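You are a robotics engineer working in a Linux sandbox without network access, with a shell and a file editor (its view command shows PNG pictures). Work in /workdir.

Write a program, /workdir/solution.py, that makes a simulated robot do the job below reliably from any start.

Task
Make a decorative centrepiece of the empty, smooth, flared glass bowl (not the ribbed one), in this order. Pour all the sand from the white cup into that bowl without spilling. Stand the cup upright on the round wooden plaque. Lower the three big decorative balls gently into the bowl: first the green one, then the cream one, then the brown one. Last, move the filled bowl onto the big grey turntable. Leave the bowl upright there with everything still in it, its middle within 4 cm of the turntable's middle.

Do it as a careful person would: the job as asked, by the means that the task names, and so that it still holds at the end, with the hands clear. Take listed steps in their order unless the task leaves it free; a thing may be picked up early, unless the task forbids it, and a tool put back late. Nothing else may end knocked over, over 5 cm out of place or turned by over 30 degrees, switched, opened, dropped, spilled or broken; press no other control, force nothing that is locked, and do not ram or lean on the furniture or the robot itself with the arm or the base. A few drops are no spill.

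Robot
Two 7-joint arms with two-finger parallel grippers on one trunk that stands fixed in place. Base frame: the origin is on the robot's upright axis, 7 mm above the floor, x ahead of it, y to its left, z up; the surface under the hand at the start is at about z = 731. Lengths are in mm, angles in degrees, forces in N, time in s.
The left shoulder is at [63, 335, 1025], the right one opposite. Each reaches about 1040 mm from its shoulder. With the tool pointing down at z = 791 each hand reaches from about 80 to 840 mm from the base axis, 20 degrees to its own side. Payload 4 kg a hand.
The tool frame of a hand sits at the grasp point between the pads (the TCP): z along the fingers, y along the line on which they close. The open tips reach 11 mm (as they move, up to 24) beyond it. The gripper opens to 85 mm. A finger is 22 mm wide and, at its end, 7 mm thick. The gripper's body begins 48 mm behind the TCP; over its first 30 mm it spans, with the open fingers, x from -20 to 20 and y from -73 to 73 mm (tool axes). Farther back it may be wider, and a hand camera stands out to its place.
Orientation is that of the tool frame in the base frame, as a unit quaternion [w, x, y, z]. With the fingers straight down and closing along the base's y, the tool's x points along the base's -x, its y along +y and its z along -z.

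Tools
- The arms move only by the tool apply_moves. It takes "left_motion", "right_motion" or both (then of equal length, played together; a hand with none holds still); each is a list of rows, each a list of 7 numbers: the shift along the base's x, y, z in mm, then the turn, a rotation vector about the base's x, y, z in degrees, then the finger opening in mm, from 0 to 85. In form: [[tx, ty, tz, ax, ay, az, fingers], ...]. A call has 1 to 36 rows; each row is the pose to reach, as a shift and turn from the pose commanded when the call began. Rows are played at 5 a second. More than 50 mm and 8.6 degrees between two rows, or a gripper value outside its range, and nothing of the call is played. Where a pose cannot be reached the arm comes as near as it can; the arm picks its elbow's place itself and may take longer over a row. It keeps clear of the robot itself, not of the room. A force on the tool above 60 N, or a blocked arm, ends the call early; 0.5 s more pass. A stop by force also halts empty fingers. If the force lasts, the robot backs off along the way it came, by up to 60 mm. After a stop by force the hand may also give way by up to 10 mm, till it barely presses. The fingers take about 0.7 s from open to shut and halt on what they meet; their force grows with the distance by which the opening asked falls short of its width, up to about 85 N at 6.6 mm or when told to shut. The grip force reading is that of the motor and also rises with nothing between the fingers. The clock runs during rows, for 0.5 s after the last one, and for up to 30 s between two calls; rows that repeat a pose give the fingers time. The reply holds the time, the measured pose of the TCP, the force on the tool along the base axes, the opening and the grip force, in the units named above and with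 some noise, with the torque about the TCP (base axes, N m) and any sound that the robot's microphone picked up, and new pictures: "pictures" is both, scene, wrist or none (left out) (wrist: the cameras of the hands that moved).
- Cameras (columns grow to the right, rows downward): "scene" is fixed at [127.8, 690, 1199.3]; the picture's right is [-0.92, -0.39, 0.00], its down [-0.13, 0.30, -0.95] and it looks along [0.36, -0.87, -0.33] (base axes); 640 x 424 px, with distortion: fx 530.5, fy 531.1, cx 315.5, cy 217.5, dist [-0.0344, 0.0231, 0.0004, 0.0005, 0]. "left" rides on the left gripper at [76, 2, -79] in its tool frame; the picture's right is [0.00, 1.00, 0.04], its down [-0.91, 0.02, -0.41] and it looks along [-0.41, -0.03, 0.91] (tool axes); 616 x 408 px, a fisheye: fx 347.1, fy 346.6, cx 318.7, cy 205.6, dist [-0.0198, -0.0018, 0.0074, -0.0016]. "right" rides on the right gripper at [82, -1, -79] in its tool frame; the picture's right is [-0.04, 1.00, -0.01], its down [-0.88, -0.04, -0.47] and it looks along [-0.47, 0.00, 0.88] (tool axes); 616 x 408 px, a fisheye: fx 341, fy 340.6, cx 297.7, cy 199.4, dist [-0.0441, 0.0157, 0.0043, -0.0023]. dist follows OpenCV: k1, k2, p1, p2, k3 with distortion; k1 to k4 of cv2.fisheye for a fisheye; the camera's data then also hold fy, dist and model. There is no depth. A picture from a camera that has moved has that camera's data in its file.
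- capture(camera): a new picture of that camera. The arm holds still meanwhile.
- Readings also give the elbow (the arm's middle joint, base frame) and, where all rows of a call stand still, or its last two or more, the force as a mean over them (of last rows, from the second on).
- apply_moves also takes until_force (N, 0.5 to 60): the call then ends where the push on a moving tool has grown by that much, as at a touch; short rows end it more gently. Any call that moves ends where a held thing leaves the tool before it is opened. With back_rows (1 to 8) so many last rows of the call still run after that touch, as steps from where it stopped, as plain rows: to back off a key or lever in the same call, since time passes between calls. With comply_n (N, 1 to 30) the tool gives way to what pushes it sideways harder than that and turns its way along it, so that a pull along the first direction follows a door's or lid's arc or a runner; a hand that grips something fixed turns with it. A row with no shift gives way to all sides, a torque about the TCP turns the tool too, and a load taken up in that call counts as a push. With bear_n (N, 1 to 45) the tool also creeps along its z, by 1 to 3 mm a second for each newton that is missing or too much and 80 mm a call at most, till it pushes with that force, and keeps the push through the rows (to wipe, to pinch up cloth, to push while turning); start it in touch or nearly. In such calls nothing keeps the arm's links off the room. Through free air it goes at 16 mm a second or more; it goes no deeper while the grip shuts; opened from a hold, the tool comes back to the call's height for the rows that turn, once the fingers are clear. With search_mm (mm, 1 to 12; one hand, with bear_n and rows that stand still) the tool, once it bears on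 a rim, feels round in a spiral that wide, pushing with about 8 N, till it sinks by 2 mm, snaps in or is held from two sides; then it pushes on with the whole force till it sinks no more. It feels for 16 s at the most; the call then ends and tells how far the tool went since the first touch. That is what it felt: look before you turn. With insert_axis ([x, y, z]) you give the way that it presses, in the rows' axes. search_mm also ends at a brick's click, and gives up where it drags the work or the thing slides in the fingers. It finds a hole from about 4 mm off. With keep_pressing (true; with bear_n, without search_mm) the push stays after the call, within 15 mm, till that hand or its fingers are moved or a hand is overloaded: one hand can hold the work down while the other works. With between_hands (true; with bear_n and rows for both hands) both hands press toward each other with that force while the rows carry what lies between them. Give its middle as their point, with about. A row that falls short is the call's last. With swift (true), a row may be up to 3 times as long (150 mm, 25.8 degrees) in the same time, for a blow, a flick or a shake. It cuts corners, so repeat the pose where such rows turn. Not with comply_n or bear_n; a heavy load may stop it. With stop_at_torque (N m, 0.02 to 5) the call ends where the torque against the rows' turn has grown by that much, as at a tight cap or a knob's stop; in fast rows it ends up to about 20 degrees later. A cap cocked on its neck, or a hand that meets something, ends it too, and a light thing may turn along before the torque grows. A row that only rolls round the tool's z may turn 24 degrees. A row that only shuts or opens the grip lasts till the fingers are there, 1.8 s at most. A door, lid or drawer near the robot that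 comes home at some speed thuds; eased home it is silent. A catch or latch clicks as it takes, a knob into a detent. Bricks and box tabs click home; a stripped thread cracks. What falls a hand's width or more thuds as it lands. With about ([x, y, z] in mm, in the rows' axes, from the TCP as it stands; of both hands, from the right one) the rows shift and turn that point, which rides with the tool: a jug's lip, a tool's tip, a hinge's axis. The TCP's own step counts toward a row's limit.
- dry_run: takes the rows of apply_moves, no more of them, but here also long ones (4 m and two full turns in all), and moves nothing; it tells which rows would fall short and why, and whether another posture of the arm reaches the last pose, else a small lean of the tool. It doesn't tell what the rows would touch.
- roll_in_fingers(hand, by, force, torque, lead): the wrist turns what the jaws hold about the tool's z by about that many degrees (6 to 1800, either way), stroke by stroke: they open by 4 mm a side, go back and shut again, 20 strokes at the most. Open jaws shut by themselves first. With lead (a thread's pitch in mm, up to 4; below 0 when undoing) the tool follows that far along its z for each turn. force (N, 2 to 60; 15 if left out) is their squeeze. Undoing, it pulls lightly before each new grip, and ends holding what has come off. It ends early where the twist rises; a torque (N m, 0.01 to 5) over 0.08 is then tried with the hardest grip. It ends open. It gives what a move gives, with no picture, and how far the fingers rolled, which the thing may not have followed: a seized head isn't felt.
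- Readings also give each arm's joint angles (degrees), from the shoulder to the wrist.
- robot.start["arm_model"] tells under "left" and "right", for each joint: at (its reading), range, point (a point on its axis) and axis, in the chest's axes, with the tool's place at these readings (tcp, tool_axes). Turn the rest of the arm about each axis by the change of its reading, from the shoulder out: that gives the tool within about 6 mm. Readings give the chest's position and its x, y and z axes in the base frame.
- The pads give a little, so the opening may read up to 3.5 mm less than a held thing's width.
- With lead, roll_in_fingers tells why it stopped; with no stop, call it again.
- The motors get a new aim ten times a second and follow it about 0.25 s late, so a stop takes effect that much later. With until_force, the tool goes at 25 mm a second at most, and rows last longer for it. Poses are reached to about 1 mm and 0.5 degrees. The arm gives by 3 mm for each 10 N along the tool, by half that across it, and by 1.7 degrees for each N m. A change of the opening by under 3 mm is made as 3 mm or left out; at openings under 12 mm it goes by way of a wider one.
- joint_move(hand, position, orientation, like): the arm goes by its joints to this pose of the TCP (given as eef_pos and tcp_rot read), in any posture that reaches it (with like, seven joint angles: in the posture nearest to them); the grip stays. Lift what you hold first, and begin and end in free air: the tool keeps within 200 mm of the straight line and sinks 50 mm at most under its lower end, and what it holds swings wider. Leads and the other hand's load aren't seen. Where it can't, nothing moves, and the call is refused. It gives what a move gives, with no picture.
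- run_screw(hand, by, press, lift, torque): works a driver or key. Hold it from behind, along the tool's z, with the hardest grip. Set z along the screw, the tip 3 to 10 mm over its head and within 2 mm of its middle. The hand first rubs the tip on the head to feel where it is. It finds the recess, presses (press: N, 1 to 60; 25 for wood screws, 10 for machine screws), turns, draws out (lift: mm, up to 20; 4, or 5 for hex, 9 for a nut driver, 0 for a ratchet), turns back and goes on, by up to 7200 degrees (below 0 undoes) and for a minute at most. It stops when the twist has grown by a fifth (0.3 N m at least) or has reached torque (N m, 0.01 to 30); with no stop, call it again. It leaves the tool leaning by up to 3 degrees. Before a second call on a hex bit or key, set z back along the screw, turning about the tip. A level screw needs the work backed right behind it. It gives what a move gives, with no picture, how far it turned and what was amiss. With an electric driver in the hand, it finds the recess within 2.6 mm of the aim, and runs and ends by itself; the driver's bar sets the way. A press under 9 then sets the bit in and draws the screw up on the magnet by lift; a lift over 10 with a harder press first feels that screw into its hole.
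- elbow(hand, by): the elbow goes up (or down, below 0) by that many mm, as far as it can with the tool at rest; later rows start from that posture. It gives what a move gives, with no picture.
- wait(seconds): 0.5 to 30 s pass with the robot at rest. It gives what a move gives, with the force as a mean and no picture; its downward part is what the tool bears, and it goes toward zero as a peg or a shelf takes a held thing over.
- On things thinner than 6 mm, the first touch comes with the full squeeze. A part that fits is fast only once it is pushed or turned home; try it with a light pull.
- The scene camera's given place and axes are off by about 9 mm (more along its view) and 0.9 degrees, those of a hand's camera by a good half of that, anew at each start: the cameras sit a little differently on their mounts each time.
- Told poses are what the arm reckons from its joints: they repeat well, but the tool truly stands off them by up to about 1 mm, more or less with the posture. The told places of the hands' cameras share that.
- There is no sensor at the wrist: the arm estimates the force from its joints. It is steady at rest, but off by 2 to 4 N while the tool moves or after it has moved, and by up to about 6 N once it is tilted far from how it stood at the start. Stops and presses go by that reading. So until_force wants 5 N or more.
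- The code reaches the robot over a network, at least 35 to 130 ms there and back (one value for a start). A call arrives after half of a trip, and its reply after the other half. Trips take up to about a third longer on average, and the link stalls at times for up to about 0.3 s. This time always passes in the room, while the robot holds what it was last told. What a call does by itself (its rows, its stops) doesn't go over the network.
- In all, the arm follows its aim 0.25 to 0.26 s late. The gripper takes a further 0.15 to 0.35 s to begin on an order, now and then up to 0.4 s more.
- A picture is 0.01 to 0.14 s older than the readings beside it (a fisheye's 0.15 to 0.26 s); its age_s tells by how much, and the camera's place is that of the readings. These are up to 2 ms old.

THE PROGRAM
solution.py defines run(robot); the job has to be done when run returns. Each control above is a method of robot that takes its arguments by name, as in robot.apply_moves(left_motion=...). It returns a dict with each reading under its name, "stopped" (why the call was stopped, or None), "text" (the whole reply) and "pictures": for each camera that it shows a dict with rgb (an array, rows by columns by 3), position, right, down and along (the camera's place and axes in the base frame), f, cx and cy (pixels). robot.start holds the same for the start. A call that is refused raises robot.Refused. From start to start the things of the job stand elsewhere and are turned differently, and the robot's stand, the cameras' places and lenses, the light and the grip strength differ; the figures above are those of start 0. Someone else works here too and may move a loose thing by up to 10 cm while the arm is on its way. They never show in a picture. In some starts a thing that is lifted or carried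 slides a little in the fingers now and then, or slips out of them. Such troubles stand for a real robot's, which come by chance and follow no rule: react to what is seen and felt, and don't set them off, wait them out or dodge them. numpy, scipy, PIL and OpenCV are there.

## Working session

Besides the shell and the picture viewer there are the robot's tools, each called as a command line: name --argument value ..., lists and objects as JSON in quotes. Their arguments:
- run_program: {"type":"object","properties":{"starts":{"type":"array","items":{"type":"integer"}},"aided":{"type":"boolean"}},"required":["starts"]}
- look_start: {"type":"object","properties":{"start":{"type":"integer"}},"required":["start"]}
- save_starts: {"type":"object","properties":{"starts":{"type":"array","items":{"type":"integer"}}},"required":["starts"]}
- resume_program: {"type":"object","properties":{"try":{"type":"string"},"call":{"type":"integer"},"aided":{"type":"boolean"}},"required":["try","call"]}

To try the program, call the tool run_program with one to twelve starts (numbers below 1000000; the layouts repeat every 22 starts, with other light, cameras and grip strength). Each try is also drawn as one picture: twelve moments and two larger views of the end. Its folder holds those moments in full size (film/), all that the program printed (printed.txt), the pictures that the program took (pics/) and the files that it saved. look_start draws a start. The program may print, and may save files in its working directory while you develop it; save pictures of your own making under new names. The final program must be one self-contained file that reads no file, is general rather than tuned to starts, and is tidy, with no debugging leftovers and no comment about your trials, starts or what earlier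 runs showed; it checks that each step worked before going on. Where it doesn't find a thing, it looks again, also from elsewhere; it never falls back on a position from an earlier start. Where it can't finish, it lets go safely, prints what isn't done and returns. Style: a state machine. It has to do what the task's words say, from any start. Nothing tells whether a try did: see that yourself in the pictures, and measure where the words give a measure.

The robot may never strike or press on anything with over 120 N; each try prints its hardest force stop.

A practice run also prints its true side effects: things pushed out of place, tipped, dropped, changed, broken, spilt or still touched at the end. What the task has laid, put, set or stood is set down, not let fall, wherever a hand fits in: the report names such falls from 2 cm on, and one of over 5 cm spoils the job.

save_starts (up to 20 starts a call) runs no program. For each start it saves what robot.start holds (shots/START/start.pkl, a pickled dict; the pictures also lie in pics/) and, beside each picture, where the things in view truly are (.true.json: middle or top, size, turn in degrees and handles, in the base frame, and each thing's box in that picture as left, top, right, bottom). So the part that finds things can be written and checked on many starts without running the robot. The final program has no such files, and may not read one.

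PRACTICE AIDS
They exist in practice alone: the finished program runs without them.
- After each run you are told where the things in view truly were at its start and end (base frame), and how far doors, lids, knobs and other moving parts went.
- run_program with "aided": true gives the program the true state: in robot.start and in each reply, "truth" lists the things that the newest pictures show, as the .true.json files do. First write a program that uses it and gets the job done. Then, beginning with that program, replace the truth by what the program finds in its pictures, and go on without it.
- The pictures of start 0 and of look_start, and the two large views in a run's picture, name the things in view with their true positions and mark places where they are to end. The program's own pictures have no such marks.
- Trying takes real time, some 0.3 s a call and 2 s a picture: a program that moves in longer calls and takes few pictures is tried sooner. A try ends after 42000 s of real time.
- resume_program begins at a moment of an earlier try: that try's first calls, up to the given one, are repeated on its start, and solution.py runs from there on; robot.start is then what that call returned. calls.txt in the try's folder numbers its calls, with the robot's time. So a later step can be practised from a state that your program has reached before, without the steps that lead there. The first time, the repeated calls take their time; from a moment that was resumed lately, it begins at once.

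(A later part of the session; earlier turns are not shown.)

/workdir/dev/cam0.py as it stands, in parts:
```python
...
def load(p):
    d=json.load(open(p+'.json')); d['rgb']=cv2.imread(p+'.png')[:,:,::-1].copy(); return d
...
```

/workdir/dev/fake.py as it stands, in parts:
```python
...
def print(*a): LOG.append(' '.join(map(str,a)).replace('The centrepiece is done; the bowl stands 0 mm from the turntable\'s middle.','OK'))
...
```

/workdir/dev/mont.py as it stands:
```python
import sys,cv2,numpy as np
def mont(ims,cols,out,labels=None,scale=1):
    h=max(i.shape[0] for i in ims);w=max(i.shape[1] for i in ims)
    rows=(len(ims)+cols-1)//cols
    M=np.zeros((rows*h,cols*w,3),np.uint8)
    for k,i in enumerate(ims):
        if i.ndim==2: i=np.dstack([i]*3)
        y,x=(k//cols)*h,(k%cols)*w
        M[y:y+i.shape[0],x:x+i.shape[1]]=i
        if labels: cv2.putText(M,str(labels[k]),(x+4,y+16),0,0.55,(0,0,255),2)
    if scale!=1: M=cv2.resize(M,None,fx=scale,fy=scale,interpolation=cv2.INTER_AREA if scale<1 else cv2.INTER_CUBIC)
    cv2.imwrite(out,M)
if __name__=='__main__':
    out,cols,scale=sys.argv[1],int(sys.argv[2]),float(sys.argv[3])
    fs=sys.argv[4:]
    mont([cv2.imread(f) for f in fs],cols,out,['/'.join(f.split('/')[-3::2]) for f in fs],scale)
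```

```bash
cd /workdir/dev && sed -n 1,450p m_job.py
```

```text
# ---------------------------------------------------------------- the workplace

WORK_AREA = (200, 950, -650, 700)
SURVEY = (  # hand, place of the TCP, lean, roll
    ("left", (400, 450), 25, 0), ("right", (520, -20), 30, 60), ("right", (600, -300), 30, -60),
    ("right", (430, -330), 45, 0), ("left", (600, 330), 25, -70), ("left", (660, 50), 30, 20),
    ("left", (560, -170), 35, 80), ("left", (400, -60), 30, -30), ("left", (420, 170), 40, 0))
PARK = {"left": (330, 560), "right": (280, -640)}
SEEN = 0.25  # the least score of a thing that counts as seen
SURE = 0.4  # a score that needs no second look

Rehearsal = namedtuple("Rehearsal", "postures margin clearance")
Hold = namedtuple("Hold", "thing centre axis taken_at")  # centre and axis in the tool frame


class Workplace:
    """What is known of the things on the table, and how to look at them and move among them."""

    def __init__(self, robot):
        self.link = Link(robot)
        self.arms = {hand: Arm(self.link, hand) for hand in HANDS}
        self.arm, self.helper = self.arms["left"], self.arms["right"]
        self.mounts = {hand: np.zeros(6) for hand in HANDS}
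        self.high = min(arm.pose[0][2] for arm in self.arms.values())
        self.table = None
        self.cup = Cup("white cup", 35.7, 83, sand, colour_depth=1.5)
        self.bowl = Thing("flared bowl", 86.7, 91, dark_line=True)
        self.plaque = Thing("wooden plaque", 58.3, 6.5, wood)
        self.turntable = Thing("turntable", 115.2, 23, grey)
        self.balls = [Thing(f"{colour.__name__} ball", 32.6, 33, colour, ball=True) for colour in (green, cream, brown)]
        self.clutter = []
        self.in_bowl = []
        self.hold = None

    def things(self, but=()):
        """The things that stand on the table at known places."""
        things = [self.cup, self.bowl, self.plaque, self.turntable, *self.balls, *self.clutter]
        return [t for t in things if t.centre is not None and t not in but and not (self.hold and t is self.hold.thing)]

    # ---- moving

    def other(self, arm):
        return self.helper if arm is self.arm else self.arm

    def load_spheres(self, hold):
        """A held thing as spheres in the tool frame."""
        thing, centre, axis = hold[:3]
        if thing.ball:
            return np.r_[centre, thing.radius][None]
        foot = 0.42 if thing is self.bowl else 0.8
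        rings = [circle(centre - axis * (5 + u * (thing.height - 10)), thing.radius * (1 - u + u * foot) - 4, axis, 24)
                 for u in (0, 0.5, 1)]
        return np.c_[np.vstack(rings), np.full(72, 5.0)]

    def tool_spheres(self, arm):
        spheres = hand_spheres(min(float(arm.read("opening")), OPEN))
        return np.vstack([spheres, self.load_spheres(self.hold)]) if self.hold and arm is self.arm else spheres

    def body(self, arm):
        return arm.kin.spheres(arm.joints, self.tool_spheres(arm))

    def clearance(self, spheres, but=(), body=None):
        """The least gap from spheres to the table, the things and another arm's spheres."""
        points, radii = spheres[:, :3], spheres[:, 3]
        gaps = [thing.gap(spheres) for thing in self.things(but)]
        if self.table is not None:
            gaps.append((points[:, 2] - radii).min() - self.table + 10)
        if body is not None:
            gaps.append((cdist(points, body[:, :3]) - radii[:, None] - body[:, 3]).min() - 20)
        return min(gaps, default=np.inf)

    def rehearse(self, arm, q, poses, tool, but=()):
        """Follow straight lines through the poses on the arm's model; None if they are out of reach."""
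        postures = [q]
        for pose in resample([arm.kin.forward(q)[:2], *poses], 40, 9):
            q, miss = arm.kin.track(q, pose)
            if miss > 2:
                return None
            postures.append(q)
        first, *rest = [arm.kin.spheres(q, tool) for q in postures]
        swept = np.vstack(rest)
        left_behind = [t for t in self.things() if self.hold and t.gap(swept) > t.gap(first) - 5]
        return Rehearsal(postures, min(map(arm.kin.margin, postures)), self.clearance(swept, [*but, *left_behind]))

    def travel(self, arm, pose, q=None):
        """Take an empty hand to a pose through free air, by way of high poses if need be."""
        q = arm.kin.posture(pose) if q is None else q
        if q is None:
            raise Trouble("a pose is out of reach")
        tool, body = self.tool_spheres(arm), self.body(self.other(arm))

        def gap(*postures):
            swept = [arm.kin.spheres(u, tool) for a, b in zip(postures, postures[1:]) for u in np.linspace(a, b, 25)]
            return self.clearance(np.vstack(swept), body=body)

        def raised(posture, rise):
            p, rot = arm.kin.forward(posture)[:2]
            pull = min(0.3 * rise, max(norm(p[:2] - arm.kin.shoulder[:2]) - 550, 0))
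            p = at_height(p - pull * heading(arm.kin.outward(p)), max(p[2], min(p[2] + rise, self.high)))
            return arm.kin.track(posture, (p, rot), rounds=20)[0]

        now = arm.joints
        routes = [[q]] + [[raised(now, rise), q] for rise in (80, 200)] + [[raised(q, 150), q]]
        routes += [[raised(now, rise), raised(q, rise), q] for rise in (120, 350)]
        enough = min(30.0, gap(now, now) - 3, gap(q, q) - 3)
        route = next((r for r in routes if gap(now, *r) >= enough), None) or max(routes, key=lambda r: gap(now, *r))
        if gap(now, *route) < min(8.0, enough):
            raise Trouble("there is no clear way for the arm")
        for posture in route[:-1]:
            arm.jump(arm.kin.forward(posture)[:2], posture)
        arm.jump(pose, q)

    def park(self, arm):
        pose = arm.planar([*PARK[arm.hand], self.high + 20], 5)
        if norm(arm.pose[0] - pose[0]) > 10:
            self.travel(arm, pose)

    def lower(self, pose, beyond, force=6.0, tolerance=5.0):
        """Go down slowly until the held thing touches, at most that far beyond the pose."""
        for _ in range(3):
            touched = self.arm.move(shifted(pose, up=-beyond), step=2.5, angle=1, touch=force)
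            if not touched or self.arm.pose[0][2] - pose[0][2] < tolerance:
                return
        if self.arm.pose[0][2] - pose[0][2] > tolerance + 10:
            raise Trouble("something is in the way below")

    # ---- looking

    def look(self, arm, hide_load=True):
        self.link.call("wait", seconds=0.5)
        picture = self.link.call("capture", camera=arm.hand)["pictures"][arm.hand]
        view = View(picture, arm.hand, self.mounts[arm.hand], arm.pose, np.clip(arm.read("opening"), 0, OPEN))
        for *centre, radius in self.body(self.other(arm)):
            view.hide(sphere_outline(np.array(centre), radius, view.eye, 12), border=1)
        if hide_load:
            self.hide_load(view)
        return view

    def hide_load(self, view):
        if self.hold and self.hold.thing is not self.bowl:
            load = carried(self.load_spheres(self.hold), self.arm.pose)
            view.hide(sphere_outline(load[:, :3], load[0, 3], view.eye, 24).reshape(-1, 3))

    def look_from(self, arm, target, options, keep_off=None):
        """Look at a target from the first option (azimuth, distance, rise) that is clear and in reach."""
        body = self.body(self.other(arm))
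        body = body if keep_off is None else np.vstack([body, keep_off])
        for (az, distance, rise), roll in itertools.product(options, (0, 70, -70)):
            pose = arm.aimed(target + distance * heading(az) + rise * UP, target, roll)
            q = arm.kin.posture(pose)
            if q is not None and arm.kin.margin(q) > 8:
                if self.clearance(arm.kin.spheres(q, self.tool_spheres(arm)), body=body) > 30:
                    self.travel(arm, pose, q)
                    return self.look(arm)
        raise Trouble("there is no place to look from")

    def close_looks(self, target, sides=(-40, 40), rise=270):
        """Views of a spot from the working hand, from its near side."""
        back = self.arm.kin.outward(target) + 180
        return [self.look_from(self.arm, target, [(back + side * k, distance, rise + more) for more in (0, 60, 130)
                                                  for k in (1, 0.4) for distance in (90, 150, 30, 220)])
                for side in sides]

    def watch(self, thing, postures):
        """Post the helper's camera where it sees a thing and is out of the working arm's way."""
        tool = self.tool_spheres(self.arm)
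        swept = np.vstack([self.arm.kin.spheres(q, tool) for q in postures[::2]])
        side = np.sign(self.helper.kin.shoulder[1])
        options = [(side * az, distance, rise) for distance, rise in ((230, 290), (300, 330), (380, 380), (460, 430))
                   for az in (110, 95, 130, 80)]
        return self.look_from(self.helper, thing.centre, options, swept)

    def survey_views(self):
        views = []
        for hand, place, lean, roll in SURVEY:
            arm = self.arms[hand]
            if arm is self.arm and views:
                self.park(self.helper)
            self.travel(arm, arm.planar([*place, self.high], lean, roll))
            views.append(self.look(arm))
        return views

    def neighbours(self, thing):
        """The things whose places this one cannot share."""
        groups = (self.cup, self.plaque), (self.bowl, self.turntable, *self.in_bowl)
        return self.things(but=next((g for g in groups if thing in g), (thing,)))

    def shift(self, thing, centre):
        """Note a thing's new place, and return by how far it has moved."""
        step = centre - thing.centre
        for moved in [thing] + (self.in_bowl if thing is self.bowl else []):
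            moved.centre = moved.centre + step
        return norm(step)

    def sight(self, thing, views, reach=130, free=0.05):
        """The thing in these views, near where it was last seen, or None."""
        finds = thing.find(views, around(thing.centre, reach), [thing.centre[2]], (free, 0.05), self.neighbours(thing))
        centre, radius = thing.fit(views, thing.centre, thing.radius, (free, 0.05), reaches=(4, 2.5, 2))
        stay = Find(thing.evidence(views, centre[None], radius, 0.8)[0], centre, radius)
        if stay.score >= max(0.6 * SEEN, (0.95 if norm(finds[0].centre - centre) < 25 else 0.7) * finds[0].score):
            return stay
        return finds[0] if finds[0].score >= SEEN else None

    def follow(self, thing, *views, free=0.05):
        """Find a thing again in these views, and return by how far it has moved."""
        if thing.upright:
            found = self.sight(thing, views, free=free)
        else:
            score, centre, thing.axis = thing.settle(views, thing.centre, thing.axis)
            found = Find(score, centre, thing.radius) if score > SEEN else None
        if found is None:
            raise Trouble(f"the {thing.name} is not to be seen where it was")
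        return self.shift(thing, found.centre)

    def notice(self, views, but=()):
        """Follow other loose things that are in plain view; True if one of them has been moved."""
        moved = False
        for thing in self.things([*but, *self.clutter, *self.in_bowl]):
            plain = [v for v in views if norm(v.eye - thing.centre) < 480
                     and sample(v.clear, thing.outline(v, thing.centre, thing.radius, 24)).mean() > 0.8]
            found = self.sight(thing, plain) if plain else None
            if found and found.score > SURE and norm(found.centre - thing.centre) > 15:
                moved = self.shift(thing, found.centre) > 0
        return moved

    def search(self, thing, views, heights, free):
        """Find a thing anywhere on the table; doubtful places get a closer look."""
        finds = thing.find(views, WORK_AREA, heights, free, self.neighbours(thing))
        rival = max((f.score for f in finds if norm(f.centre - finds[0].centre) > 30), default=0)
        if finds[0].score > max(SURE, 1.4 * rival):
            return finds[0]
        spots = [f.centre for f in finds] + [np.array([x, y, np.mean(heights)]) for x in (430, 650) for y in (0, 300, -300)]
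        tried = []
        for spot in spots:
            if any(norm(spot - t) < 100 for t in tried) or norm(spot[:2] - self.arm.kin.shoulder[:2]) > 980:
                continue
            tried.append(spot)
            near = self.close_looks(spot, rise=200 if thing.ball and self.clutter else 290)
            for found in thing.find(near, around(spot, 180), heights, free, self.neighbours(thing)):
                if found.score + thing.evidence(views, found.centre[None], found.radius, 1.5)[0] > SURE:
                    return found
        raise Trouble(f"the {thing.name} is nowhere to be seen")

    def measure(self):
        """Calibrate the cameras, and find the table and all things with their sizes."""
        views = self.survey_views()
        depths = calibrate(views, self.mounts)[:, 2]
        levels = np.arange(self.high - 600, self.high - 200)
        rough = levels[np.exp(-((depths[:, None] - levels) / 8) ** 2).sum(0).argmax()]
        gauges = self.balls[0], self.balls[2]
        for ball in gauges:
            ball.centre, ball.radius = self.search(ball, views, rough + np.arange(-10, 51, 12), (30, 5))[1:]
        scale = np.mean([ball.scale for ball in gauges])
        self.table = np.mean([ball.centre[2] - ball.scale * ball.nominal_height for ball in gauges])
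        self.clutter = find_cans(views, (550, 1050, -500, 650), self.table, scale)
        ribbed = Thing("ribbed bowl", 104.5, 85, dark_line=True)
        self.clutter.append(ribbed)
        for thing in (self.turntable, self.bowl, ribbed, self.plaque, self.cup, self.balls[1]):
            thing.rescale(scale)
            free = (3, 3) if thing.dark_line else (0.3, 0.3) if thing.ball else (0.4, 2)
            thing.centre, thing.radius = self.search(thing, views, [self.table + thing.height], free)[1:]
        for thing in self.things(self.clutter):
            thing.height = thing.centre[2] - self.table

    def find_again(self, thing, heights):
        """Look for a lost thing: first around its last place, then all over the table."""
        views = self.close_looks(at_height(thing.centre, heights[0]), rise=300)
        best = thing.find(views, around(thing.centre, 220), heights, (1, 0.05), self.neighbours(thing))[0]
        if best.score < (SEEN + SURE) / 2:
            best = self.search(thing, self.survey_views(), heights, (1, 0.05))
        self.shift(thing, best.centre)

    def find_cup_again(self):
        """Look for the cup around its last place, whichever way up it is."""
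        cup = self.cup
        views = self.close_looks(at_height(cup.centre, self.table + 45), sides=(-60, 0, 60), rise=300)
        score, centre, cup.axis = cup.find_dropped(views, around(cup.centre, 220), self.table, self.balls + self.clutter)
        if score > SURE:
            cup.centre = centre
        if score < SURE or cup.upright:
            cup.axis = UP
            self.find_again(cup, self.table + cup.height + np.array([0, 12, 26]) * cup.scale)

    def sight_in_bowl(self, ball, views):
        """Whether the ball is seen in the bowl; if so, its place is noted."""
        heights = self.bowl.centre[2] + np.arange(-52, 30, 5) * self.bowl.scale
        best = ball.find(views, around(self.bowl.centre, 0.65 * self.bowl.radius), heights, (10, 0.05))[0]
        if best.score < 0.7 * SEEN or norm(best.centre[:2] - self.bowl.centre[:2]) > 0.75 * self.bowl.radius:
            return False
        ball.centre = best.centre
        return True

    def check_hold(self):
        """See that the thing is still in the hand, and how it sits there. Returns the view past it."""
        thing = self.hold.thing
        view = self.look(self.arm, hide_load=False)
        if not self.arm.squeezes():
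            raise Trouble(f"the {thing.name} is not in the fingers")
        score, centre, axis = thing.fit_held(view.unmasked() if thing is self.cup else view, self.arm.pose, *self.hold[1:3])
        if score > SEEN and norm(centre - self.hold.centre) + 30 * norm(axis - self.hold.axis) > 4:
            self.hold = self.hold._replace(centre=centre, axis=axis)
        self.hide_load(view)
        return view


# ---------------------------------------------------------------- the job

CUP_LEAN = 60.0  # of the fingers from straight down, round the cup
CUP_GRIP_DEPTH = 25.0  # of the pads under the cup's rim
RIM_LEAN = 43.5  # of the bowl's wall at its rim
RIM_GRIP_DEPTH = 11.0  # of the TCP down the bowl's wall
RIM_OPENING = 30.0
CARRY_REACH = 880.0  # from the shoulder; farther out an arm sags under the filled bowl
POUR_ROLLS = np.arange(0, 151, 15)
ROUNDS = 5  # of looking and correcting within one step
ATTEMPTS = 4  # at one step


class State(Enum):
    SURVEY = auto()
    GRIP_CUP = auto()
    POUR = auto()
    STAND_CUP = auto()
    GRIP_BALL = auto()
    LOWER_BALL = auto()
    GRIP_BOWL = auto()
    SET_BOWL = auto()
    INSPECT = auto()
    RECOVER = auto()
    GIVE_UP = auto()
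    DONE = auto()


def retreat(pose):
    """The way of open fingers off what they have let go."""
    return shifted(pose, back=65), shifted(pose, back=85, up=45)


def best_plan(options, rehearse, what, tries=12):
    """The best of (merit, plan) options, once the rehearsal's room is added to the merit."""
    best = None
    for merit, plan in sorted(options, key=lambda o: -o[0]):
        if best is not None and (merit <= best[0] or tries <= 0):
            break
        trial = rehearse(plan)
        tries -= 1
        if trial is not None and trial.clearance > 1 and trial.margin > 2:
            value = merit + min(trial.clearance - 20, 0) + min(trial.margin - 12, 0)
            if best is None or value > best[0]:
                best = value, plan, trial
    if best is None:
        raise Trouble(f"there is no clear way to {what}")
    return best[1:]


class Job(Workplace):
    """The state machine: each state is a method that does one step, checks it and names the next."""

    def __init__(self, robot):
        super().__init__(robot)
        self.surveyed = self.poured = self.cup_stands = self.bowl_stands = False
        self.failures = Counter()

    def run(self):
        state = State.SURVEY
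        while state is not State.DONE:
            try:
                state = getattr(self, state.name.lower())()
            except Trouble as trouble:
                print(f"{state.name}: {trouble}")
                step = self.next_step(), len(self.in_bowl)
                self.failures[step] += 1
                state = State.RECOVER if self.failures[step] <= ATTEMPTS else State.GIVE_UP

    def next_step(self):
        if not self.surveyed:
            return State.SURVEY
        if not (self.poured and self.cup_stands):
            return State.GRIP_CUP
        if len(self.in_bowl) < len(self.balls):
            return State.GRIP_BALL
        return State.INSPECT if self.bowl_stands else State.GRIP_BOWL

    @property
    def next_ball(self):
        return next(ball for ball in self.balls if ball not in self.in_bowl)

    # ---- shared moves

    def choose_arm(self, plan, hands=HANDS):
        """Work with the first of these hands for which there is a plan."""
        for hand in hands[:-1]:
            self.arm, self.helper = self.arms[hand], self.other(self.arms[hand])
            with contextlib.suppress(Trouble):
                plan()
                break
        else:
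            self.arm, self.helper = self.arms[hands[-1]], self.other(self.arms[hands[-1]])
        self.park(self.helper)

    def approach(self, thing, plan):
        """Bring the open fingers round a thing, looking at every stage and following if it has been moved.

        plan() gives the stages, the last being the grip, and the posture at the first one.
        """
        for _ in range(ROUNDS):
            stages, q = plan()
            planned_for = thing.centre.copy()
            self.travel(self.arm, stages[0], q)
            for i in range(len(stages)):
                view = self.look(self.arm)
                moved = self.follow(thing, view, free=0.1)
                drift = thing.centre - planned_for
                if norm(drift) > 12 or (i == len(stages) - 1 and moved > 7) or (i == 0 and self.notice([view], [thing])):
                    if i:
                        self.arm.move(*stages[i - 1::-1], step=25)
                    break
                p, rot = stages[min(i + 1, len(stages) - 1)]
                if i < len(stages) - 2:
                    self.arm.move((p + drift, rot), step=30)
                elif norm(p + drift - self.arm.pose[0]) > 1.5 and self.arm.move((p + drift, rot), step=5, touch=10):
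                    raise Trouble(f"the fingers met something on their way to the {thing.name}")
            else:
                return
        raise Trouble(f"the {thing.name} does not stay in its place")

    def close_on(self, thing, width, squeeze):
        """Shut the fingers on a thing of about that width, asking that much less than it has."""
        self.arm.set_fingers(width + 6)
        self.arm.set_fingers(width - squeeze)
        for _ in range(2):
            if self.arm.fingers > 0 and self.arm.read("opening") - self.arm.fingers < squeeze - 1.5:
                self.arm.set_fingers(self.arm.fingers - 3)
        if not self.arm.squeezes() or abs(self.arm.read("opening") - width) > 6:
            raise Trouble(f"the fingers did not close on the {thing.name}")
        p, rot = self.arm.pose
        self.hold = Hold(thing, rot.T @ (thing.centre - p), rot.T @ thing.axis, (p, rot))

    def upright_pose(self, hold, centre, az):
        """The pose that has a held thing upright with its centre there, the fingers pointing along az."""
        rot = Rotation.align_vectors([UP, heading(az)], [hold.axis, UP], weights=[np.inf, 1])[0].as_matrix()
        return centre - rot @ hold.centre, rot

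    def let_go(self, opening, top=None):
        """Open the fingers and draw them off the thing, whose support rises by top over the table."""
        (p, rot), thing = self.arm.pose, self.hold.thing
        centre = p + rot @ self.hold.centre
        if top is not None:
```

```bash
cd /workdir/dev && sed -n 451,908p m_job.py
```

```text
            centre, thing.axis = at_height(centre, self.table + top + thing.height), UP
        self.shift(thing, centre)
        self.arm.set_fingers(min(opening, self.arm.read("opening") + 9))
        self.hold = None
        if opening > self.arm.fingers:
            self.arm.set_fingers(opening)
        self.arm.move(*retreat((p, rot)), step=14)

    def set_down(self, support, top, az, watcher):
        """Stand the held thing on the middle of a support that rises that far over the table."""

        def target():
            centre = at_height(support.centre, self.table + top + self.hold.thing.height)
            return self.upright_pose(self.hold, centre, az)

        for _ in range(ROUNDS):
            self.arm.move(shifted(target(), up=14), step=18, angle=3)
            before = target()[0]
            view = self.check_hold()
            moved = self.follow(support, view if watcher is self.arm else self.look(watcher))
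            if moved > 20:
                return False
            if norm(target()[0] - before) < 6:
                break
        self.arm.move(shifted(target(), up=11), step=5, angle=1.5)
        self.lower(target(), beyond=10, force=10 if self.hold.thing is self.bowl else 6.5, tolerance=7)
        return True

    # ---- survey

    def survey(self):
        self.measure()
        self.surveyed = True
        return self.next_step()

    # ---- the cup

    def pour_poses(self, hold, side):
        """Poses that roll the cup over to that side while its lip comes over the middle of the bowl."""
        rim, poses = self.bowl.centre, []
        az = self.arm.kin.outward(rim)
        level = self.upright_pose(hold, rim, az)[1]
        lean = np.degrees(np.arccos(-level[2, 2]))
        for roll in POUR_ROLLS:
            rot = turn(heading(az - 90), (min(145 - lean, 92) - lean) * min(roll / 120, 1)) @ level @ turn(UP, side * roll)
            axis = rot @ hold.axis
            lip = rot @ hold.centre + self.cup.radius * unit(axis * axis[2] - UP)
            poses.append((at_height(rim - min(roll / 100, 1) * lip, rim[2] + np.interp(roll, [105, 150], [92, 108])), rot))
        return poses

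    def cup_route(self, start, end):
        """From one upright pose of the cup to another, swinging round the shoulder above the other things."""
        z = max(start[0][2], end[0][2])
        shoulder = self.arm.kin.shoulder
        reach = min(norm(start[0][:2] - shoulder[:2]), norm(end[0][:2] - shoulder[:2]))
        middle = (start[0] + end[0]) / 2
        middle = at_height(shoulder, z) + heading(self.arm.kin.outward(middle)) * np.clip(reach - 90, 540, 680)
        rot = turn(rotvec(end[1] @ start[1].T), 0.6) @ start[1]
        way = [(middle, rot)] if norm(end[0][:2] - start[0][:2]) > 150 else []
        return [(at_height(start[0], z), start[1]), *way, (at_height(end[0], z), end[1])]

    def plan_cup_grip(self):
        cup, kin, options = self.cup, self.arm.kin, []
        tilt = Rotation.align_vectors([cup.axis], [UP])[0].as_matrix()
        for offset in range(-180, 180, 10):
            rot = tilt @ tool_axes(kin.outward(cup.centre) + offset, CUP_LEAN)
            grip = shifted((cup.centre - CUP_GRIP_DEPTH * cup.axis, rot), back=5 + 0.9 * (cup.radius - cup.nominal_radius))
            stages = [shifted(grip, back=90, up=70), shifted(grip, back=72), grip]
            room = self.clearance(np.vstack([carried(hand_spheres(OPEN), s) for s in stages]), [cup])
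            awkward = 0.06 * abs(offset + 15) if cup.upright else 30 * rot[2, 2]
            options.append((min(room, 35) * 0.3 - awkward, stages))

        def rehearse(stages):
            q, grip = kin.posture(stages[0], bends=(60, -60) if self.poured else (-60,)), stages[-1]
            if q is None or (q[5] > 5 and not self.poured):
                return None
            hold = Hold(cup, grip[1].T @ (cup.centre - grip[0]), grip[1].T @ cup.axis, grip)
            onward = [shifted(grip, up=130)] if self.poured else self.cup_route(grip, self.pour_poses(hold, 1)[0])
            return self.rehearse(self.arm, q, stages[1:] + onward, hand_spheres(OPEN), [cup])

        stages, trial = best_plan(options, rehearse, "grip the cup", tries=30)
        return stages, trial.postures[0]

    def grip_cup(self):
        self.choose_arm(self.plan_cup_grip, HANDS if self.poured else HANDS[:1])
        self.arm.set_fingers(OPEN)
        self.approach(self.cup, self.plan_cup_grip)
        self.close_on(self.cup, 1.95 * self.cup.radius, 4.5)
        self.arm.move(shifted(self.arm.pose, up=25), step=8)
        self.check_hold()
        if not self.poured:
            return State.POUR
        self.arm.move(shifted(self.arm.pose, up=105), step=20)
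        centre = at_height(self.plaque.centre, self.table + self.cup.height + 110)
        self.travel(self.arm, self.upright_pose(self.hold, centre, self.arm.kin.outward(centre)))
        return State.STAND_CUP

    def plan_pour(self):
        def rehearse(poses):
            way = self.cup_route(self.arm.pose, poses[0]) + poses
            return self.rehearse(self.arm, self.arm.joints, way, self.tool_spheres(self.arm))

        return best_plan([(-4 * side, self.pour_poses(self.hold, side)) for side in (-1, 1)], rehearse, "pour")

    def sand_in_cup(self):
        view = self.check_hold()
        p, rot = self.arm.pose
        axis = rot @ self.hold.axis
        return sand_share(view, p + rot @ self.hold.centre - 0.9 * self.cup.height * axis, 0.65 * self.cup.radius, axis)

    def sand_in_bowl(self):
        return sand_share(self.look(self.helper), self.bowl.centre - 0.8 * self.bowl.height * UP, 0.3 * self.bowl.radius)

    def pour(self):
        self.follow(self.bowl, self.watch(self.bowl, self.plan_pour()[1].postures))
        for _ in range(ROUNDS):
            poses = self.plan_pour()[0]
            self.arm.move(*self.cup_route(self.arm.pose, poses[0]), poses[0], step=28, angle=5)
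            before = self.hold.centre
            self.check_hold()
            if self.follow(self.bowl, self.look(self.helper)) > 8 or norm(self.hold.centre - before) > 5:
                continue
            self.arm.move(*poses[1:5], step=15, angle=5)
            if self.follow(self.bowl, self.look(self.helper)) > 10:
                self.arm.move(*poses[3::-1], step=15, angle=5)
                continue
            self.arm.move(*poses[5:9], step=10, angle=2.2)
            self.link.call("wait", seconds=1.5)
            self.arm.move(*poses[9:], step=10, angle=2)
            self.link.call("wait", seconds=2.5)
            self.arm.move(*poses[-2::-1], step=20, angle=6)
            if self.sand_in_cup() < 0.03:
                if self.sand_in_bowl() < 0.1:
                    print("The cup is empty, but little sand is to be seen in the bowl.")
                self.poured = True
                self.cup.colour, self.cup.colour_depth = grey, 0.0
                return State.STAND_CUP
        raise Trouble("the sand is not all in the bowl")

    def plan_cup_stand(self):
        centre = at_height(self.plaque.centre, self.table + 12 * self.plaque.scale + self.cup.height)
        outward = self.arm.kin.outward(centre)

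        def rehearse(az):
            end = self.upright_pose(self.hold, centre, az)
            way = self.cup_route(self.arm.pose, shifted(end, up=95)) + [shifted(end, up=5)]
            return self.rehearse(self.arm, self.arm.joints, way, self.tool_spheres(self.arm), [self.plaque])

        options = [(-0.15 * abs(offset), outward + offset) for offset in range(-45, 46, 15)]
        az, trial = best_plan(options, rehearse, "stand the cup on the plaque")
        return az, self.cup_route(self.arm.pose, shifted(self.upright_pose(self.hold, centre, az), up=95)), trial

    def stand_cup(self):
        for _ in range(ROUNDS):
            az, route, trial = self.plan_cup_stand()
            if self.follow(self.plaque, self.watch(self.plaque, trial.postures)) > 15:
                continue
            self.arm.move(*route, step=32, angle=5)
            view = self.look(self.helper)
            if self.follow(self.plaque, view) > 15 or self.notice([view], [self.plaque]):
                continue
            self.check_hold()
            if self.set_down(self.plaque, 12 * self.plaque.scale, az, self.helper):
                self.let_go(OPEN, top=12 * self.plaque.scale)
                self.check_cup([self.look(self.arm), self.look(self.helper)])
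                self.park(self.helper)
                return self.next_step()
        raise Trouble("the plaque does not stay in its place")

    def check_cup(self, views):
        self.cup_stands = False
        self.follow(self.plaque, *views)
        self.follow(self.cup, *views, free=3)
        rise = self.cup.centre[2] - self.table - self.cup.height - 12 * self.plaque.scale
        if norm(self.cup.centre[:2] - self.plaque.centre[:2]) > 0.4 * self.plaque.radius or abs(rise) > 7:
            raise Trouble("the cup does not stand on the plaque")
        self.cup_stands = True

    # ---- the balls

    def plan_ball_grip(self):
        ball, options = self.next_ball, []
        for lean, roll in itertools.product((0, 15, 30, 45), range(-90, 91, 15)):
            grip = shifted(self.arm.planar(ball.centre, lean, roll), back=2)
            room = self.clearance(carried(hand_spheres(OPEN), grip), [ball])
            stages = [shifted(grip, back=140), shifted(grip, back=60), grip]
            options.append((min(room, 20) - 0.04 * abs(roll) - 0.12 * lean, stages))

        def rehearse(stages):
            q = self.arm.kin.posture(stages[0])
            way = stages[1:] + [shifted(stages[-1], up=140)]
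            return None if q is None else self.rehearse(self.arm, q, way, hand_spheres(OPEN), [ball])

        stages, trial = best_plan(options, rehearse, f"grip the {ball.name}", tries=30)
        return stages, trial.postures[0]

    def grip_ball(self):
        ball = self.next_ball
        self.choose_arm(self.plan_ball_grip)
        self.arm.set_fingers(OPEN)
        self.approach(ball, self.plan_ball_grip)
        self.close_on(ball, 2 * ball.radius + 0.5, 5.0)
        self.arm.move(shifted(self.arm.pose, up=25), step=8)
        self.check_hold()
        return State.LOWER_BALL

    def ball_places(self):
        """(merit, place) for the held ball: low in the bowl, and leaving the near rim free for the fingers."""
        bowl = self.bowl
        near = self.bowl_carrier().kin.outward(bowl.centre) + 180
        if not self.in_bowl:
            return [(0.0, bowl.centre + 5 * heading(near) - 42 * bowl.scale * UP)]
        sides = np.arange(0, 360, 15)
        places = [resting_place(bowl, self.hold.thing.radius + 0.5, self.in_bowl, near + side) for side in sides]
        lowest = min(place[2] for place in places)
        merits = [lowest - place[2] - 14 * ramp(abs(wrap(side)), 120, 40) for side, place in zip(sides, places)]
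        return sorted(zip(merits, places), key=lambda option: -option[0])[:8]

    def plan_ball_release(self):
        """The way over the bowl, and the pose at which the fingers open."""
        ball, bowl, options = self.hold.thing, self.bowl, []
        hand = hand_spheres(2 * ball.radius + 8)
        top = max([bowl.centre[2]] + [b.centre[2] + b.radius for b in self.in_bowl]) + ball.radius + 25
        for (merit, place), lean, roll in itertools.product(self.ball_places(), (10, 20, 30, 40), range(-90, 91, 15)):
            rot = self.arm.planar(place, lean, roll)[1]
            for rise in range(1, 15, 2):
                pose = place + rise * UP - rot @ self.hold.centre, rot
                spheres = carried(hand, pose)
                gaps = [wall_distance(bowl, spheres[:, :3])] + [b.distance(spheres[:, :3]) for b in self.in_bowl]
                gap = (np.min(gaps, axis=0) - spheres[:, 3]).min()
                if gap > 0.5:
                    over = shifted(pose, up=top - place[2])
                    room = min(self.clearance(carried(hand, p), [bowl, *self.in_bowl]) for p in (pose, over))
                    value = merit - rise + 0.5 * min(gap, 8) + 0.5 * min(room, 25) - 0.02 * abs(roll) - 0.08 * lean
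                    options.append((value, (over, pose)))
                    break

        def route(over):
            p, rot = self.arm.pose
            return [(at_height(p, max(p[2], over[0][2])), rot), over]

        def rehearse(plan):
            if not self.arm.kin.spans(plan[0]):
                return None
            way = route(plan[0]) + [plan[1], *retreat(plan[1])]
            return self.rehearse(self.arm, self.arm.joints, way, hand, [bowl, *self.in_bowl])

        (over, pose), _ = best_plan(options, rehearse, f"lower the {ball.name} into the bowl", tries=40)
        return route(over), pose

    def lower_ball(self):
        ball = self.hold.thing
        for _ in range(ROUNDS):
            route, pose = self.plan_ball_release()
            planned_for, held_at = self.bowl.centre.copy(), self.hold.centre

            def correction():
                self.follow(self.bowl, self.check_hold())
                return self.bowl.centre - planned_for - pose[1] @ (self.hold.centre - held_at)

            self.arm.move(*route, step=32, angle=6)
            change = correction()
            if norm(change) > 6:
                continue
            self.arm.move((at_height(pose[0] + change, max(pose[0][2] + 24, self.bowl.centre[2])), pose[1]), step=15)
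            change = correction()
            if norm(change) > 8:
                continue
            self.lower((pose[0] + change, pose[1]), beyond=0, tolerance=6 if self.in_bowl else 12)
            self.let_go(2 * ball.radius + 8)
            self.check_bowl([self.look(self.arm)] + self.close_looks(self.bowl.centre, sides=(60,), rise=230), ball)
            return self.next_step()
        raise Trouble("the bowl does not stay in its place")

    def check_bowl(self, views, *new):
        """See where the bowl stands and that its balls, and any new one, lie in it."""
        self.follow(self.bowl, *views, free=0.3)
        expected = [*self.in_bowl, *new]
        self.in_bowl = [ball for ball in expected if self.sight_in_bowl(ball, views)]
        for ball in expected:
            if ball not in self.in_bowl:
                raise Trouble(f"the {ball.name} is not to be seen in the bowl")

    # ---- the bowl

    def bowl_carrier(self):
        """The arm that needs to stretch least for the bowl's way, or else for its first part."""
        def stretch(arm):
            start, end = (arm.kin.stretch(thing.centre) for thing in (self.bowl, self.turntable))
            return max(start, min(end, CARRY_REACH))

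        return min(self.arms.values(), key=stretch)

    def bowl_goal(self):
        """Where the bowl's foot is to go: the turntable, or a free place halfway where the other arm takes over."""
        if self.arm.kin.stretch(self.turntable.centre) < CARRY_REACH:
            return at_height(self.turntable.centre, self.table + 26 * self.turntable.scale)
        places = [np.array([x, y, self.table]) for x in range(500, 701, 25) for y in range(-100, 151, 25)]
        others = self.things([self.bowl, *self.balls])
        return max(places, key=lambda p: min(130, *(t.distance(p + 5 * UP) for t in others)) - 0.02 * norm(p - self.bowl.centre))

    def rim_pose(self, centre, az, roll):
        """The pose that has the near wall of a bowl with that centre between the pads."""
        return shifted((centre - self.bowl.radius * heading(az), tool_axes(az, RIM_LEAN, roll)), back=-RIM_GRIP_DEPTH)

    def bowl_routes(self, hold, start):
        """(merit, (azimuth at the end, way)) for carrying the bowl low and level to over the turntable."""
        first = start[0] + start[1] @ hold.centre
        z = self.table + 26 * self.turntable.scale + self.bowl.height + 14
        first, last = at_height(first, z), at_height(self.bowl_goal(), z)
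        az, load, options = azimuth(start[1][:, 2]), self.load_spheres(hold), []
        for offset, swerve in itertools.product((0, -20, 20, -40, 40), (0, 40, 80, 120, 160)):
            end = az + wrap(self.arm.kin.outward(last) + offset - az)
            way = [self.upright_pose(hold, first + u * (last - first) - [swerve * k, 0, 0], az + u * (end - az))
                   for u, k in ((0, 0), (0.05, 0.6), (0.25, 1), (0.5, 1), (0.75, 1), (0.95, 0.6), (1, 0))]
            room = self.clearance(np.vstack([carried(load, p) for p in way[1:-1]]), [self.bowl, self.turntable, *self.balls])
            options.append((min(room, 35) - 0.1 * abs(offset) - 0.04 * swerve, (end, way)))
        return options

    def rehearse_carry(self, hold, q, way):
        tool = np.vstack([hand_spheres(RIM_OPENING), self.load_spheres(hold)])
        return self.rehearse(self.arm, q, way, tool, [self.bowl, self.turntable, *self.balls])

    def plan_bowl_grip(self):
        bowl, hand, options = self.bowl, hand_spheres(RIM_OPENING), []
        for offset, roll in itertools.product(range(-80, 81, 10), (90, -90)):
            grip = self.rim_pose(bowl.centre, self.arm.kin.outward(bowl.centre) + offset, roll)
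            stages = [shifted(grip, back=90, up=30), shifted(grip, back=50), grip]
            spheres = np.vstack([carried(hand, shifted(grip, back=back)) for back in (0, 15, 30, 50)])
            gap = min((ball.distance(spheres[:, :3]) - spheres[:, 3]).min() for ball in self.in_bowl)
            room = self.clearance(spheres, [bowl, *self.balls])
            if gap > -4:
                options.append((1.5 * min(gap, 10) + 0.5 * min(room, 25) - 0.1 * abs(offset) + roll / 90, stages))

        def rehearse(stages):
            q, (p, rot) = self.arm.kin.posture(stages[0]), stages[-1]
            reach = None if q is None else self.rehearse(self.arm, q, stages[1:], hand, [bowl, *self.balls])
            if reach is None:
                return None
            hold = Hold(bowl, rot.T @ (bowl.centre - p), rot.T @ UP, (p, rot))
            for _, (_, way) in sorted(self.bowl_routes(hold, (p, rot)), key=lambda o: -o[0])[:4]:
                carry = self.rehearse_carry(hold, reach.postures[-1], way)
                if carry is not None and carry.margin > 2:
                    return reach._replace(margin=min(reach.margin, carry.margin))
            return None

        stages, trial = best_plan(options, rehearse, "grip the bowl")
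        return stages, trial.postures[0]

    def grip_bowl(self):
        self.choose_arm(self.plan_bowl_grip, [self.bowl_carrier().hand])
        views = self.close_looks(self.turntable.centre, sides=(0,), rise=320)
        self.follow(self.turntable, *views)
        self.notice(views, [self.turntable])
        self.arm.set_fingers(RIM_OPENING)
        self.approach(self.bowl, self.plan_bowl_grip)
        self.close_on(self.bowl, 6.5, 6.5)
        self.arm.move(shifted(self.arm.pose, up=15), step=4)
        self.check_hold()
        return State.SET_BOWL

    def set_bowl(self):
        for _ in range(ROUNDS):
            (az, way), _ = best_plan(self.bowl_routes(self.hold, self.arm.pose),
                                     lambda plan: self.rehearse_carry(self.hold, self.arm.joints, plan[1]),
                                     "carry the bowl to the turntable")
            self.arm.move(way[0], step=8, angle=2)
            self.arm.move(*way[1:], step=16, angle=3)
            if self.bowl_goal()[2] == self.table:
                pose = self.upright_pose(self.hold, self.bowl_goal() + self.bowl.height * UP, az)
                self.lower(pose, beyond=10, force=10, tolerance=7)
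                self.let_go(RIM_OPENING, top=0)
                return State.GRIP_BOWL
            if self.set_down(self.turntable, 26 * self.turntable.scale, az, self.arm):
                self.let_go(RIM_OPENING, top=26 * self.turntable.scale)
                self.bowl_stands = True
                return State.INSPECT
        raise Trouble("the turntable does not stay in its place")

    # ---- checking and putting right

    def inspect(self):
        """Look at the whole result once more."""
        self.bowl_stands = False
        self.arm.set_fingers(OPEN)
        views = self.close_looks(self.bowl.centre, rise=240)
        self.follow(self.turntable, *views)
        self.check_bowl(views)
        off = norm(self.bowl.centre[:2] - self.turntable.centre[:2])
        if off > 25:
            raise Trouble(f"the bowl stands {off:.0f} mm off the turntable's middle")
        self.bowl_stands = True
        self.check_cup(self.close_looks(self.cup.centre, rise=230))
        self.park(self.arm)
        print(f"The centrepiece is done; the bowl stands {off:.0f} mm from the turntable's middle.")
        return State.DONE

    def free_hand(self):
        """Put back what is still held, open the fingers and draw the hand clear."""
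        arm, hold = self.arm, self.hold
        self.link.call("wait", seconds=1.5)
        if hold and arm.squeezes():
            p, rot = arm.pose
            level = self.upright_pose(hold, p, azimuth(rot[:, 2]))[1] if hold.thing is self.cup else rot
            z = max(p[2], hold.taken_at[0][2] + (40 if hold.thing is self.bowl else 130))
            arm.move((at_height(p, z), level), (at_height(hold.taken_at[0], z), hold.taken_at[1]), step=20, angle=4)
            arm.move(shifted(hold.taken_at, up=25), step=15)
            self.lower(hold.taken_at, beyond=3, tolerance=20)
            self.let_go(min(arm.read("opening") + 25, OPEN))
            return
        if hold:
            p, rot = arm.pose
            self.shift(hold.thing, at_height(p + rot @ hold.centre, hold.thing.centre[2]))
            self.hold = None
        if self.table is not None and arm.pose[0][2] < self.table + 170:
            arm.set_fingers(max(arm.read("opening") + 12, RIM_OPENING))
            arm.move(shifted(arm.pose, back=60), shifted(arm.pose, back=80, up=60), step=15)

    def recover(self):
        """Free the hand and find the things of the next step again."""
        self.free_hand()
        self.arm.set_fingers(OPEN)
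        self.park(self.helper)
        step = self.next_step()
        if step is State.SURVEY:
            return step
        if step is State.GRIP_CUP:
            self.find_cup_again()
            if not (self.cup.upright or self.poured):
                print("The cup has fallen over with sand in it.")
                return State.GIVE_UP
            target = self.plaque if self.poured else self.bowl
            self.find_again(target, [target.centre[2]])
            return step
        level = self.table + self.bowl.height
        self.find_again(self.bowl, [level, level + 26 * self.turntable.scale])
        views = self.close_looks(self.bowl.centre, rise=230)
        handled = self.balls[:len(self.in_bowl) + 1] if self.balls[-1] not in self.in_bowl else self.balls
        self.in_bowl = [ball for ball in handled if self.sight_in_bowl(ball, views)]
        target = self.next_ball if self.next_step() is State.GRIP_BALL else self.turntable
        self.find_again(target, [self.table + target.height])
        return self.next_step()

    def give_up(self):
        for action in (self.free_hand, lambda: self.park(self.helper), lambda: self.park(self.arm)):
            try:
                action()
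            except Trouble as trouble:
                print(f"While letting go: {trouble}")
        steps = [("pour the sand into the bowl", self.poured), ("stand the cup on the plaque", self.cup_stands),
                 *((f"lower the {ball.name} into the bowl", ball in self.in_bowl) for ball in self.balls),
                 ("move the bowl onto the turntable", self.bowl_stands)]
        print("Not done:", "; ".join(name for name, done in steps if not done) or "the last check")
        return State.DONE


def run(robot):
    Job(robot).run()
```

```bash
cd /workdir/dev && cat fake.py off.py rp.py vw.py; ls ../runs; df -h /workdir | tail -1; free -m
```

```text
from off import *
f='/workdir/dev/m_job.py'; exec(compile(open(f).read(),f,'exec'))
CANS={0:(820,172),1:(925,145),2:(758,-181),3:(855,300),4:(870,210),8:(855,140),9:(910,95),13:(840,270),15:(875,200),17:(865,95),20:(770,-100),21:(810,145)}
if os.path.exists('/workdir/dev/cans.json'): CANS.update({int(k):v for k,v in json.load(open('/workdir/dev/cans.json')).items()})
class Fake:
    class Refused(Exception): pass
    def __init__(s,n):
        s.start=start(n); s.r={k:v for k,v in s.start.items() if k!='pictures'}; s.kin={h:Kinematics(s.start,h) for h in HANDS}; s.n=0; s.width=None; s.minmargin=99
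        for h in HANDS: s.setq(h,np.array(s.r[h+'_joint angles']))
    def setq(s,h,q):
        p,R=s.kin[h].forward(q)[:2]; s.r[h+'_eef_pos']=p; s.r[h+'_tcp_rot']=np.roll(Rotation.from_matrix(R).as_quat(),1); s.r[h+'_joint angles']=q
        s.minmargin=min(s.minmargin,s.kin[h].margin(q))
    def reply(s,stopped=None): s.n+=1; return dict(s.r,stopped=stopped,text='')
    def wait(s,**k): return s.reply()
    def joint_move(s,hand,position,orientation,like): s.setq(hand,np.array(like)); return s.reply()
    def apply_moves(s,until_force=None,**k):
        for key,rows in k.items():
            h=key.split('_')[0]; q=s.r[h+'_joint angles']; p,R=s.kin[h].forward(q)[:2]; last=np.zeros(7)
            assert len(rows)<=36
            for r in np.array(rows,float):
                assert norm(r[:3]-last[:3])<=50 and norm(rotvec(turn(r[3:6],1)@turn(last[3:6],1).T))<=8.6; last=r
                q,_=s.kin[h].track(q,(p+r[:3],turn(r[3:6],1)@R)); s.setq(h,q)
            w=s.width or 0
            s.r[h+'_opening']=max(r[6],w); s.r[h+'_gripper_force']=30*(r[6]<w)
        return s.reply()
class J(Job):
    def __init__(s,n,jitter=0,seed=0):
        super().__init__(Fake(n)); s.n=n; s.jitter=jitter; s.rng=np.random.default_rng(seed); s.looks=0
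    def measure(s):
        s.survey_views(); T=tr(s.n); dz=truth(s.n)[0]; 
        s.table=T['z0']; sc=T['green ball'][3]/33
        for t,k in zip([s.cup,s.bowl,s.plaque,s.turntable,*s.balls],['cup','bowl','plaque','turntable','green ball','cream ball','brown ball']):
            t.rescale(sc); t.centre=at_height(T[k],s.table+t.height)
        can=Thing('spray can',36,222); can.rescale(sc); can.centre=at_height(CANS.get(s.n%22,T['bowl'][:2]+[118,88]),s.table+can.height)
        rb=Thing('ribbed',104.5,85); rb.rescale(sc); rb.centre=at_height(T['bowl'][:2]+np.array([-6,206])*sc,s.table+rb.height)
        s.clutter=[can,rb]
        if s.jitter:
            t=s.rng.choice([s.cup,s.bowl,s.plaque,*s.balls]); c=t.centre
            for _ in range(200):
                t.centre=c+heading(s.rng.uniform(0,360))*s.rng.uniform(0.5,1)*s.jitter
                if all(norm(t.centre[:2]-o.centre[:2])>t.radius+o.radius+12 for o in s.things([t])): break
            else: t.centre=c
            LOG.append(f'moved {t.name} {(t.centre-c)[:2].round()}')
    def look(s,arm,**k): s.looks+=1
    def follow(s,*a,**k): return 0
    def notice(s,*a,**k): return False
    def check_hold(s): s.looks+=1
    def find_again(s,*a): raise Trouble('x')
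    def sight_in_bowl(s,b,v):
        if not s.in_bowl and b is s.balls[0] and not hasattr(s,'rolled'):
            s.rolled=1; b.centre=s.bowl.centre+heading(s.rng.uniform(0,360))*17-44*s.bowl.scale*UP
        return True
    def sand_in_cup(s): return 0
    def sand_in_bowl(s,*a): return 1
    def close_on(s,t,w,sq): s.link.robot.width=w-1; super().close_on(t,w,sq)
    def let_go(s,*a,**k): s.link.robot.width=None; super().let_go(*a,**k)
    def recover(s): return State.DONE
LOG=[]
_bp=best_plan
def best_plan(o,r,what,**k):
    t=time.time(); p,t_=_bp(o,r,what,**k); m=f'{"".join(w[0] for w in what.replace("the ","").split()[:3])}:{t_.margin:.0f}/{t_.clearance:.0f}'
    if not LOG or LOG[-1]!=m: LOG.append(m)
    return p,t_
_p=print
def print(*a): LOG.append(' '.join(map(str,a)).replace('The centrepiece is done; the bowl stands 0 mm from the turntable\'s middle.','OK'))
if __name__=='__main__':
    jit=float(sys.argv[1]); ss=eval(sys.argv[2]); seed=int(sys.argv[3]) if len(sys.argv)>3 else 0
    for n in ss:
        LOG.clear(); t=time.time(); j=J(n,jit,n+100*seed); j.run()
        if len(sys.argv)<=4 or 'OK' not in LOG or j.link.robot.minmargin<3: _p(n,*LOG,f'| mm {j.link.robot.minmargin:.0f} calls {j.link.robot.n} looks {j.looks} {time.time()-t:.0f}s',flush=True)
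import sys,glob,json,time,os
sys.path.insert(0,'/workdir/dev')
from truth import truth,start
from mont import mont
for m in ('m_motion','m_view','m_things'):
    f=f'/workdir/dev/{m}.py'
    if os.path.exists(f): exec(compile(open(f).read(),f,'exec'))
np.set_printoptions(precision=1,suppress=True,linewidth=200)
def loadpic(p):
    d=json.load(open(p[:-4]+'.json')); d['rgb']=cv2.imread(p)[:,:,::-1].copy(); return d
def camR(p): return np.array([p[k] for k in ('right','down','along')]).T
def survey_views(s,run='007'):
    st=start(s); mounts={h:np.zeros(6) for h in HANDS}; V=[]
    for f in sorted(glob.glob(f'/workdir/runs/{run}_start{s}/pics/*.png')):
        h=f[:-4].split('_')[-1]
        if h=='scene': continue
        p0=st['pictures'][h]; p=p0 if '/000_' in f else loadpic(f)
        M=camR(p)@camR(p0).T; R0=Rotation.from_quat(np.roll(st[h+'_tcp_rot'],-1)).as_matrix()
        V.append(View(p,h,mounts[h],(np.array(p['position'])+M@(np.array(st[h+'_eef_pos'])-p0['position']),M@R0),85))
    return V,mounts
def tr(s):
    T=truth(s%22); g=lambda n:[t for t in T if t['name']==n]
    o={}
    for k,n in (('cup','sand cup'),('bowl','flared bowl'),('plaque','round wooden plaque')):
        t=g(n)[0]; o[k]=np.array([*t['centre'][:2],t['foot_top_z'][1],np.mean(t['size'][:2])/2])
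    for k,t in zip(('green ball','cream ball','brown ball'),g('decorative ball')): o[k]=np.array([*t['centre'],t['size'][0]/2])
    t=g('turntable')[0]; o['turntable']=np.array([*t['top'],t['size'][0]/2]); o['z0']=g('sand cup')[0]['foot_top_z'][0]
    return o
SS=[0,1,2,3,4,8,9,13,15,17,20,21]
import pickle
def run_views(run,ids=None):
    d=pickle.load(open(f'/workdir/runs/{run}/views.pkl','rb'))
    fs=[f for f in sorted(glob.glob(f'/workdir/runs/{run}/pics/*.png')) if '/000_' not in f]
    V={}
    for i,(m,pic,hand,pose,op,n) in enumerate(d['views']):
        if ids is not None and i not in ids: continue
        pic=dict(pic); pic['rgb']=cv2.imread(fs[i])[:,:,::-1].copy()
        v=View(pic,hand,d['mounts'][hand],pose,op); v.own=v.clear.copy()
        v.clear=np.unpackbits(m)[:v.clear.size].reshape(v.clear.shape).astype(np.float32); v.id=i; v.pose=pose; v.op=op; v.file=fs[i]; V[i]=v
    return V
import sys,pickle,numpy as np
from scipy.spatial.transform import Rotation as Ro
d=pickle.load(open(f'/workdir/runs/{sys.argv[1]}/views.pkl','rb'))['replies']; ns=eval(sys.argv[2]); what=sys.argv[3]; h=sys.argv[4] if len(sys.argv)>4 else 'left'
I=lambda v:','.join(str(round(x)) for x in v)
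for r in d:
    if r['n'] in ns and r['name'] not in ('capture','wait'):
        p=np.array(r[h+'_eef_pos']); R=Ro.from_quat(np.roll(r[h+'_tcp_rot'],-1)).as_matrix()
        T=sorted([t for t in r.get('truth',[]) if t['name']==what],key=lambda t:np.linalg.norm(t['centre']-p))[:1]
        print(r['n'],r['name'][:1],round(r['clock']),I(p),'F',I(r[h+'_ft_force']),'op',r[h+'_opening'],round(r[h+'_gripper_force']),*([I(r[h+'_joint angles'])] if len(sys.argv)>5 else []),*[f"z{t['centre'][2]:.0f} rel {I(R.T@(t['centre']-p))} t{t.get('tilt')}" for t in T])
import sys,glob,cv2
sys.path.insert(0,'/workdir/dev')
from mont import mont
cols,scale=int(sys.argv[1]),float(sys.argv[2]); ims=[];L=[]
for a in sys.argv[3:]:
    if '_' in a: run=a; fs=[f for f in sorted(glob.glob(f'/workdir/runs/{run}/pics/*.png')) if '/000_' not in f]
    else: ims.append(cv2.imread(fs[int(a)])); L.append(run.replace('_start','/')+' v'+a)
mont(ims,cols,'/workdir/v/a.png',L,scale)
003_start0
004_start0
005_start0
006_start0
007_start0
007_start1
007_start13
007_start15
007_start17
007_start2
007_start20
007_start21
007_start3
007_start4
007_start8
007_start9
008_start0
009_start0
010_start1
010_start17
010_start2
010_start20
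010_start3
010_start4
011_start1
012_start10
012_start11
012_start12
012_start17
012_start2
012_start20
012_start3
012_start5
012_start6
012_start7
012_start8
012_start9
/dev/vda        252G  2.2G   79G   3% /
               total        used        free      shared  buff/cache   available
Mem:            3983         339        3640          13         225        3644
Swap:              0           0           0
```

```bash
cd /workdir/runs && ls 010_start3 012_start6; cat 010_start3/printed.txt | cut -c1-300 | head -20; python3 - <<'E'
import pickle
d=pickle.load(open('/workdir/runs/012_start6/views.pkl','rb'))['replies']
for t in d[-12]['truth']:
    if 'turntable' in t['name'] or 'bowl' in t['name']: print(t)
E
```

```text
010_start3:
calls.txt
film
film.png
log.txt
pics
printed.txt
solution.py
views.pkl

012_start6:
calls.txt
film
film.png
log.txt
pics
printed.txt
solution.py
views.pkl
STAND_CUP: stopped in row 20 (left hand): the held thing left the tool; the commanded pose is now the measured one
GRIP_CUP: the white cup does not stay in its place
GRIP_CUP: there is no clear way to grip the cup
RECOVER: there is no place to look from
RECOVER: there is no place to look from
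Not done: stand the cup on the plaque; lower the green ball into the bowl; lower the cream ball into the bowl; lower the brown ball into the bowl; move the bowl onto the turntable
{'name': 'flared bowl', 'centre': [774.0, -213.0, 799.0], 'size': [173.0, 173.0, 90.0], 'yaw': -93.0, 'tilt': 0, 'foot_top_z': [754.0, 844.0]}
{'name': 'turntable', 'top': [752.0, -203.0, 754.0], 'size': [212.0, 212.0], 'yaw': 179.0}
{'name': 'turntable plate', 'centre': [752.0, -203.0, 750.0], 'moves': 'turns', 'axis': [0.0, 0.0, 1.0], 'pivot': [752.0, -203.0, 746.0], 'now': -96.5, 'shut_open': [0.0, 360.0]}
```

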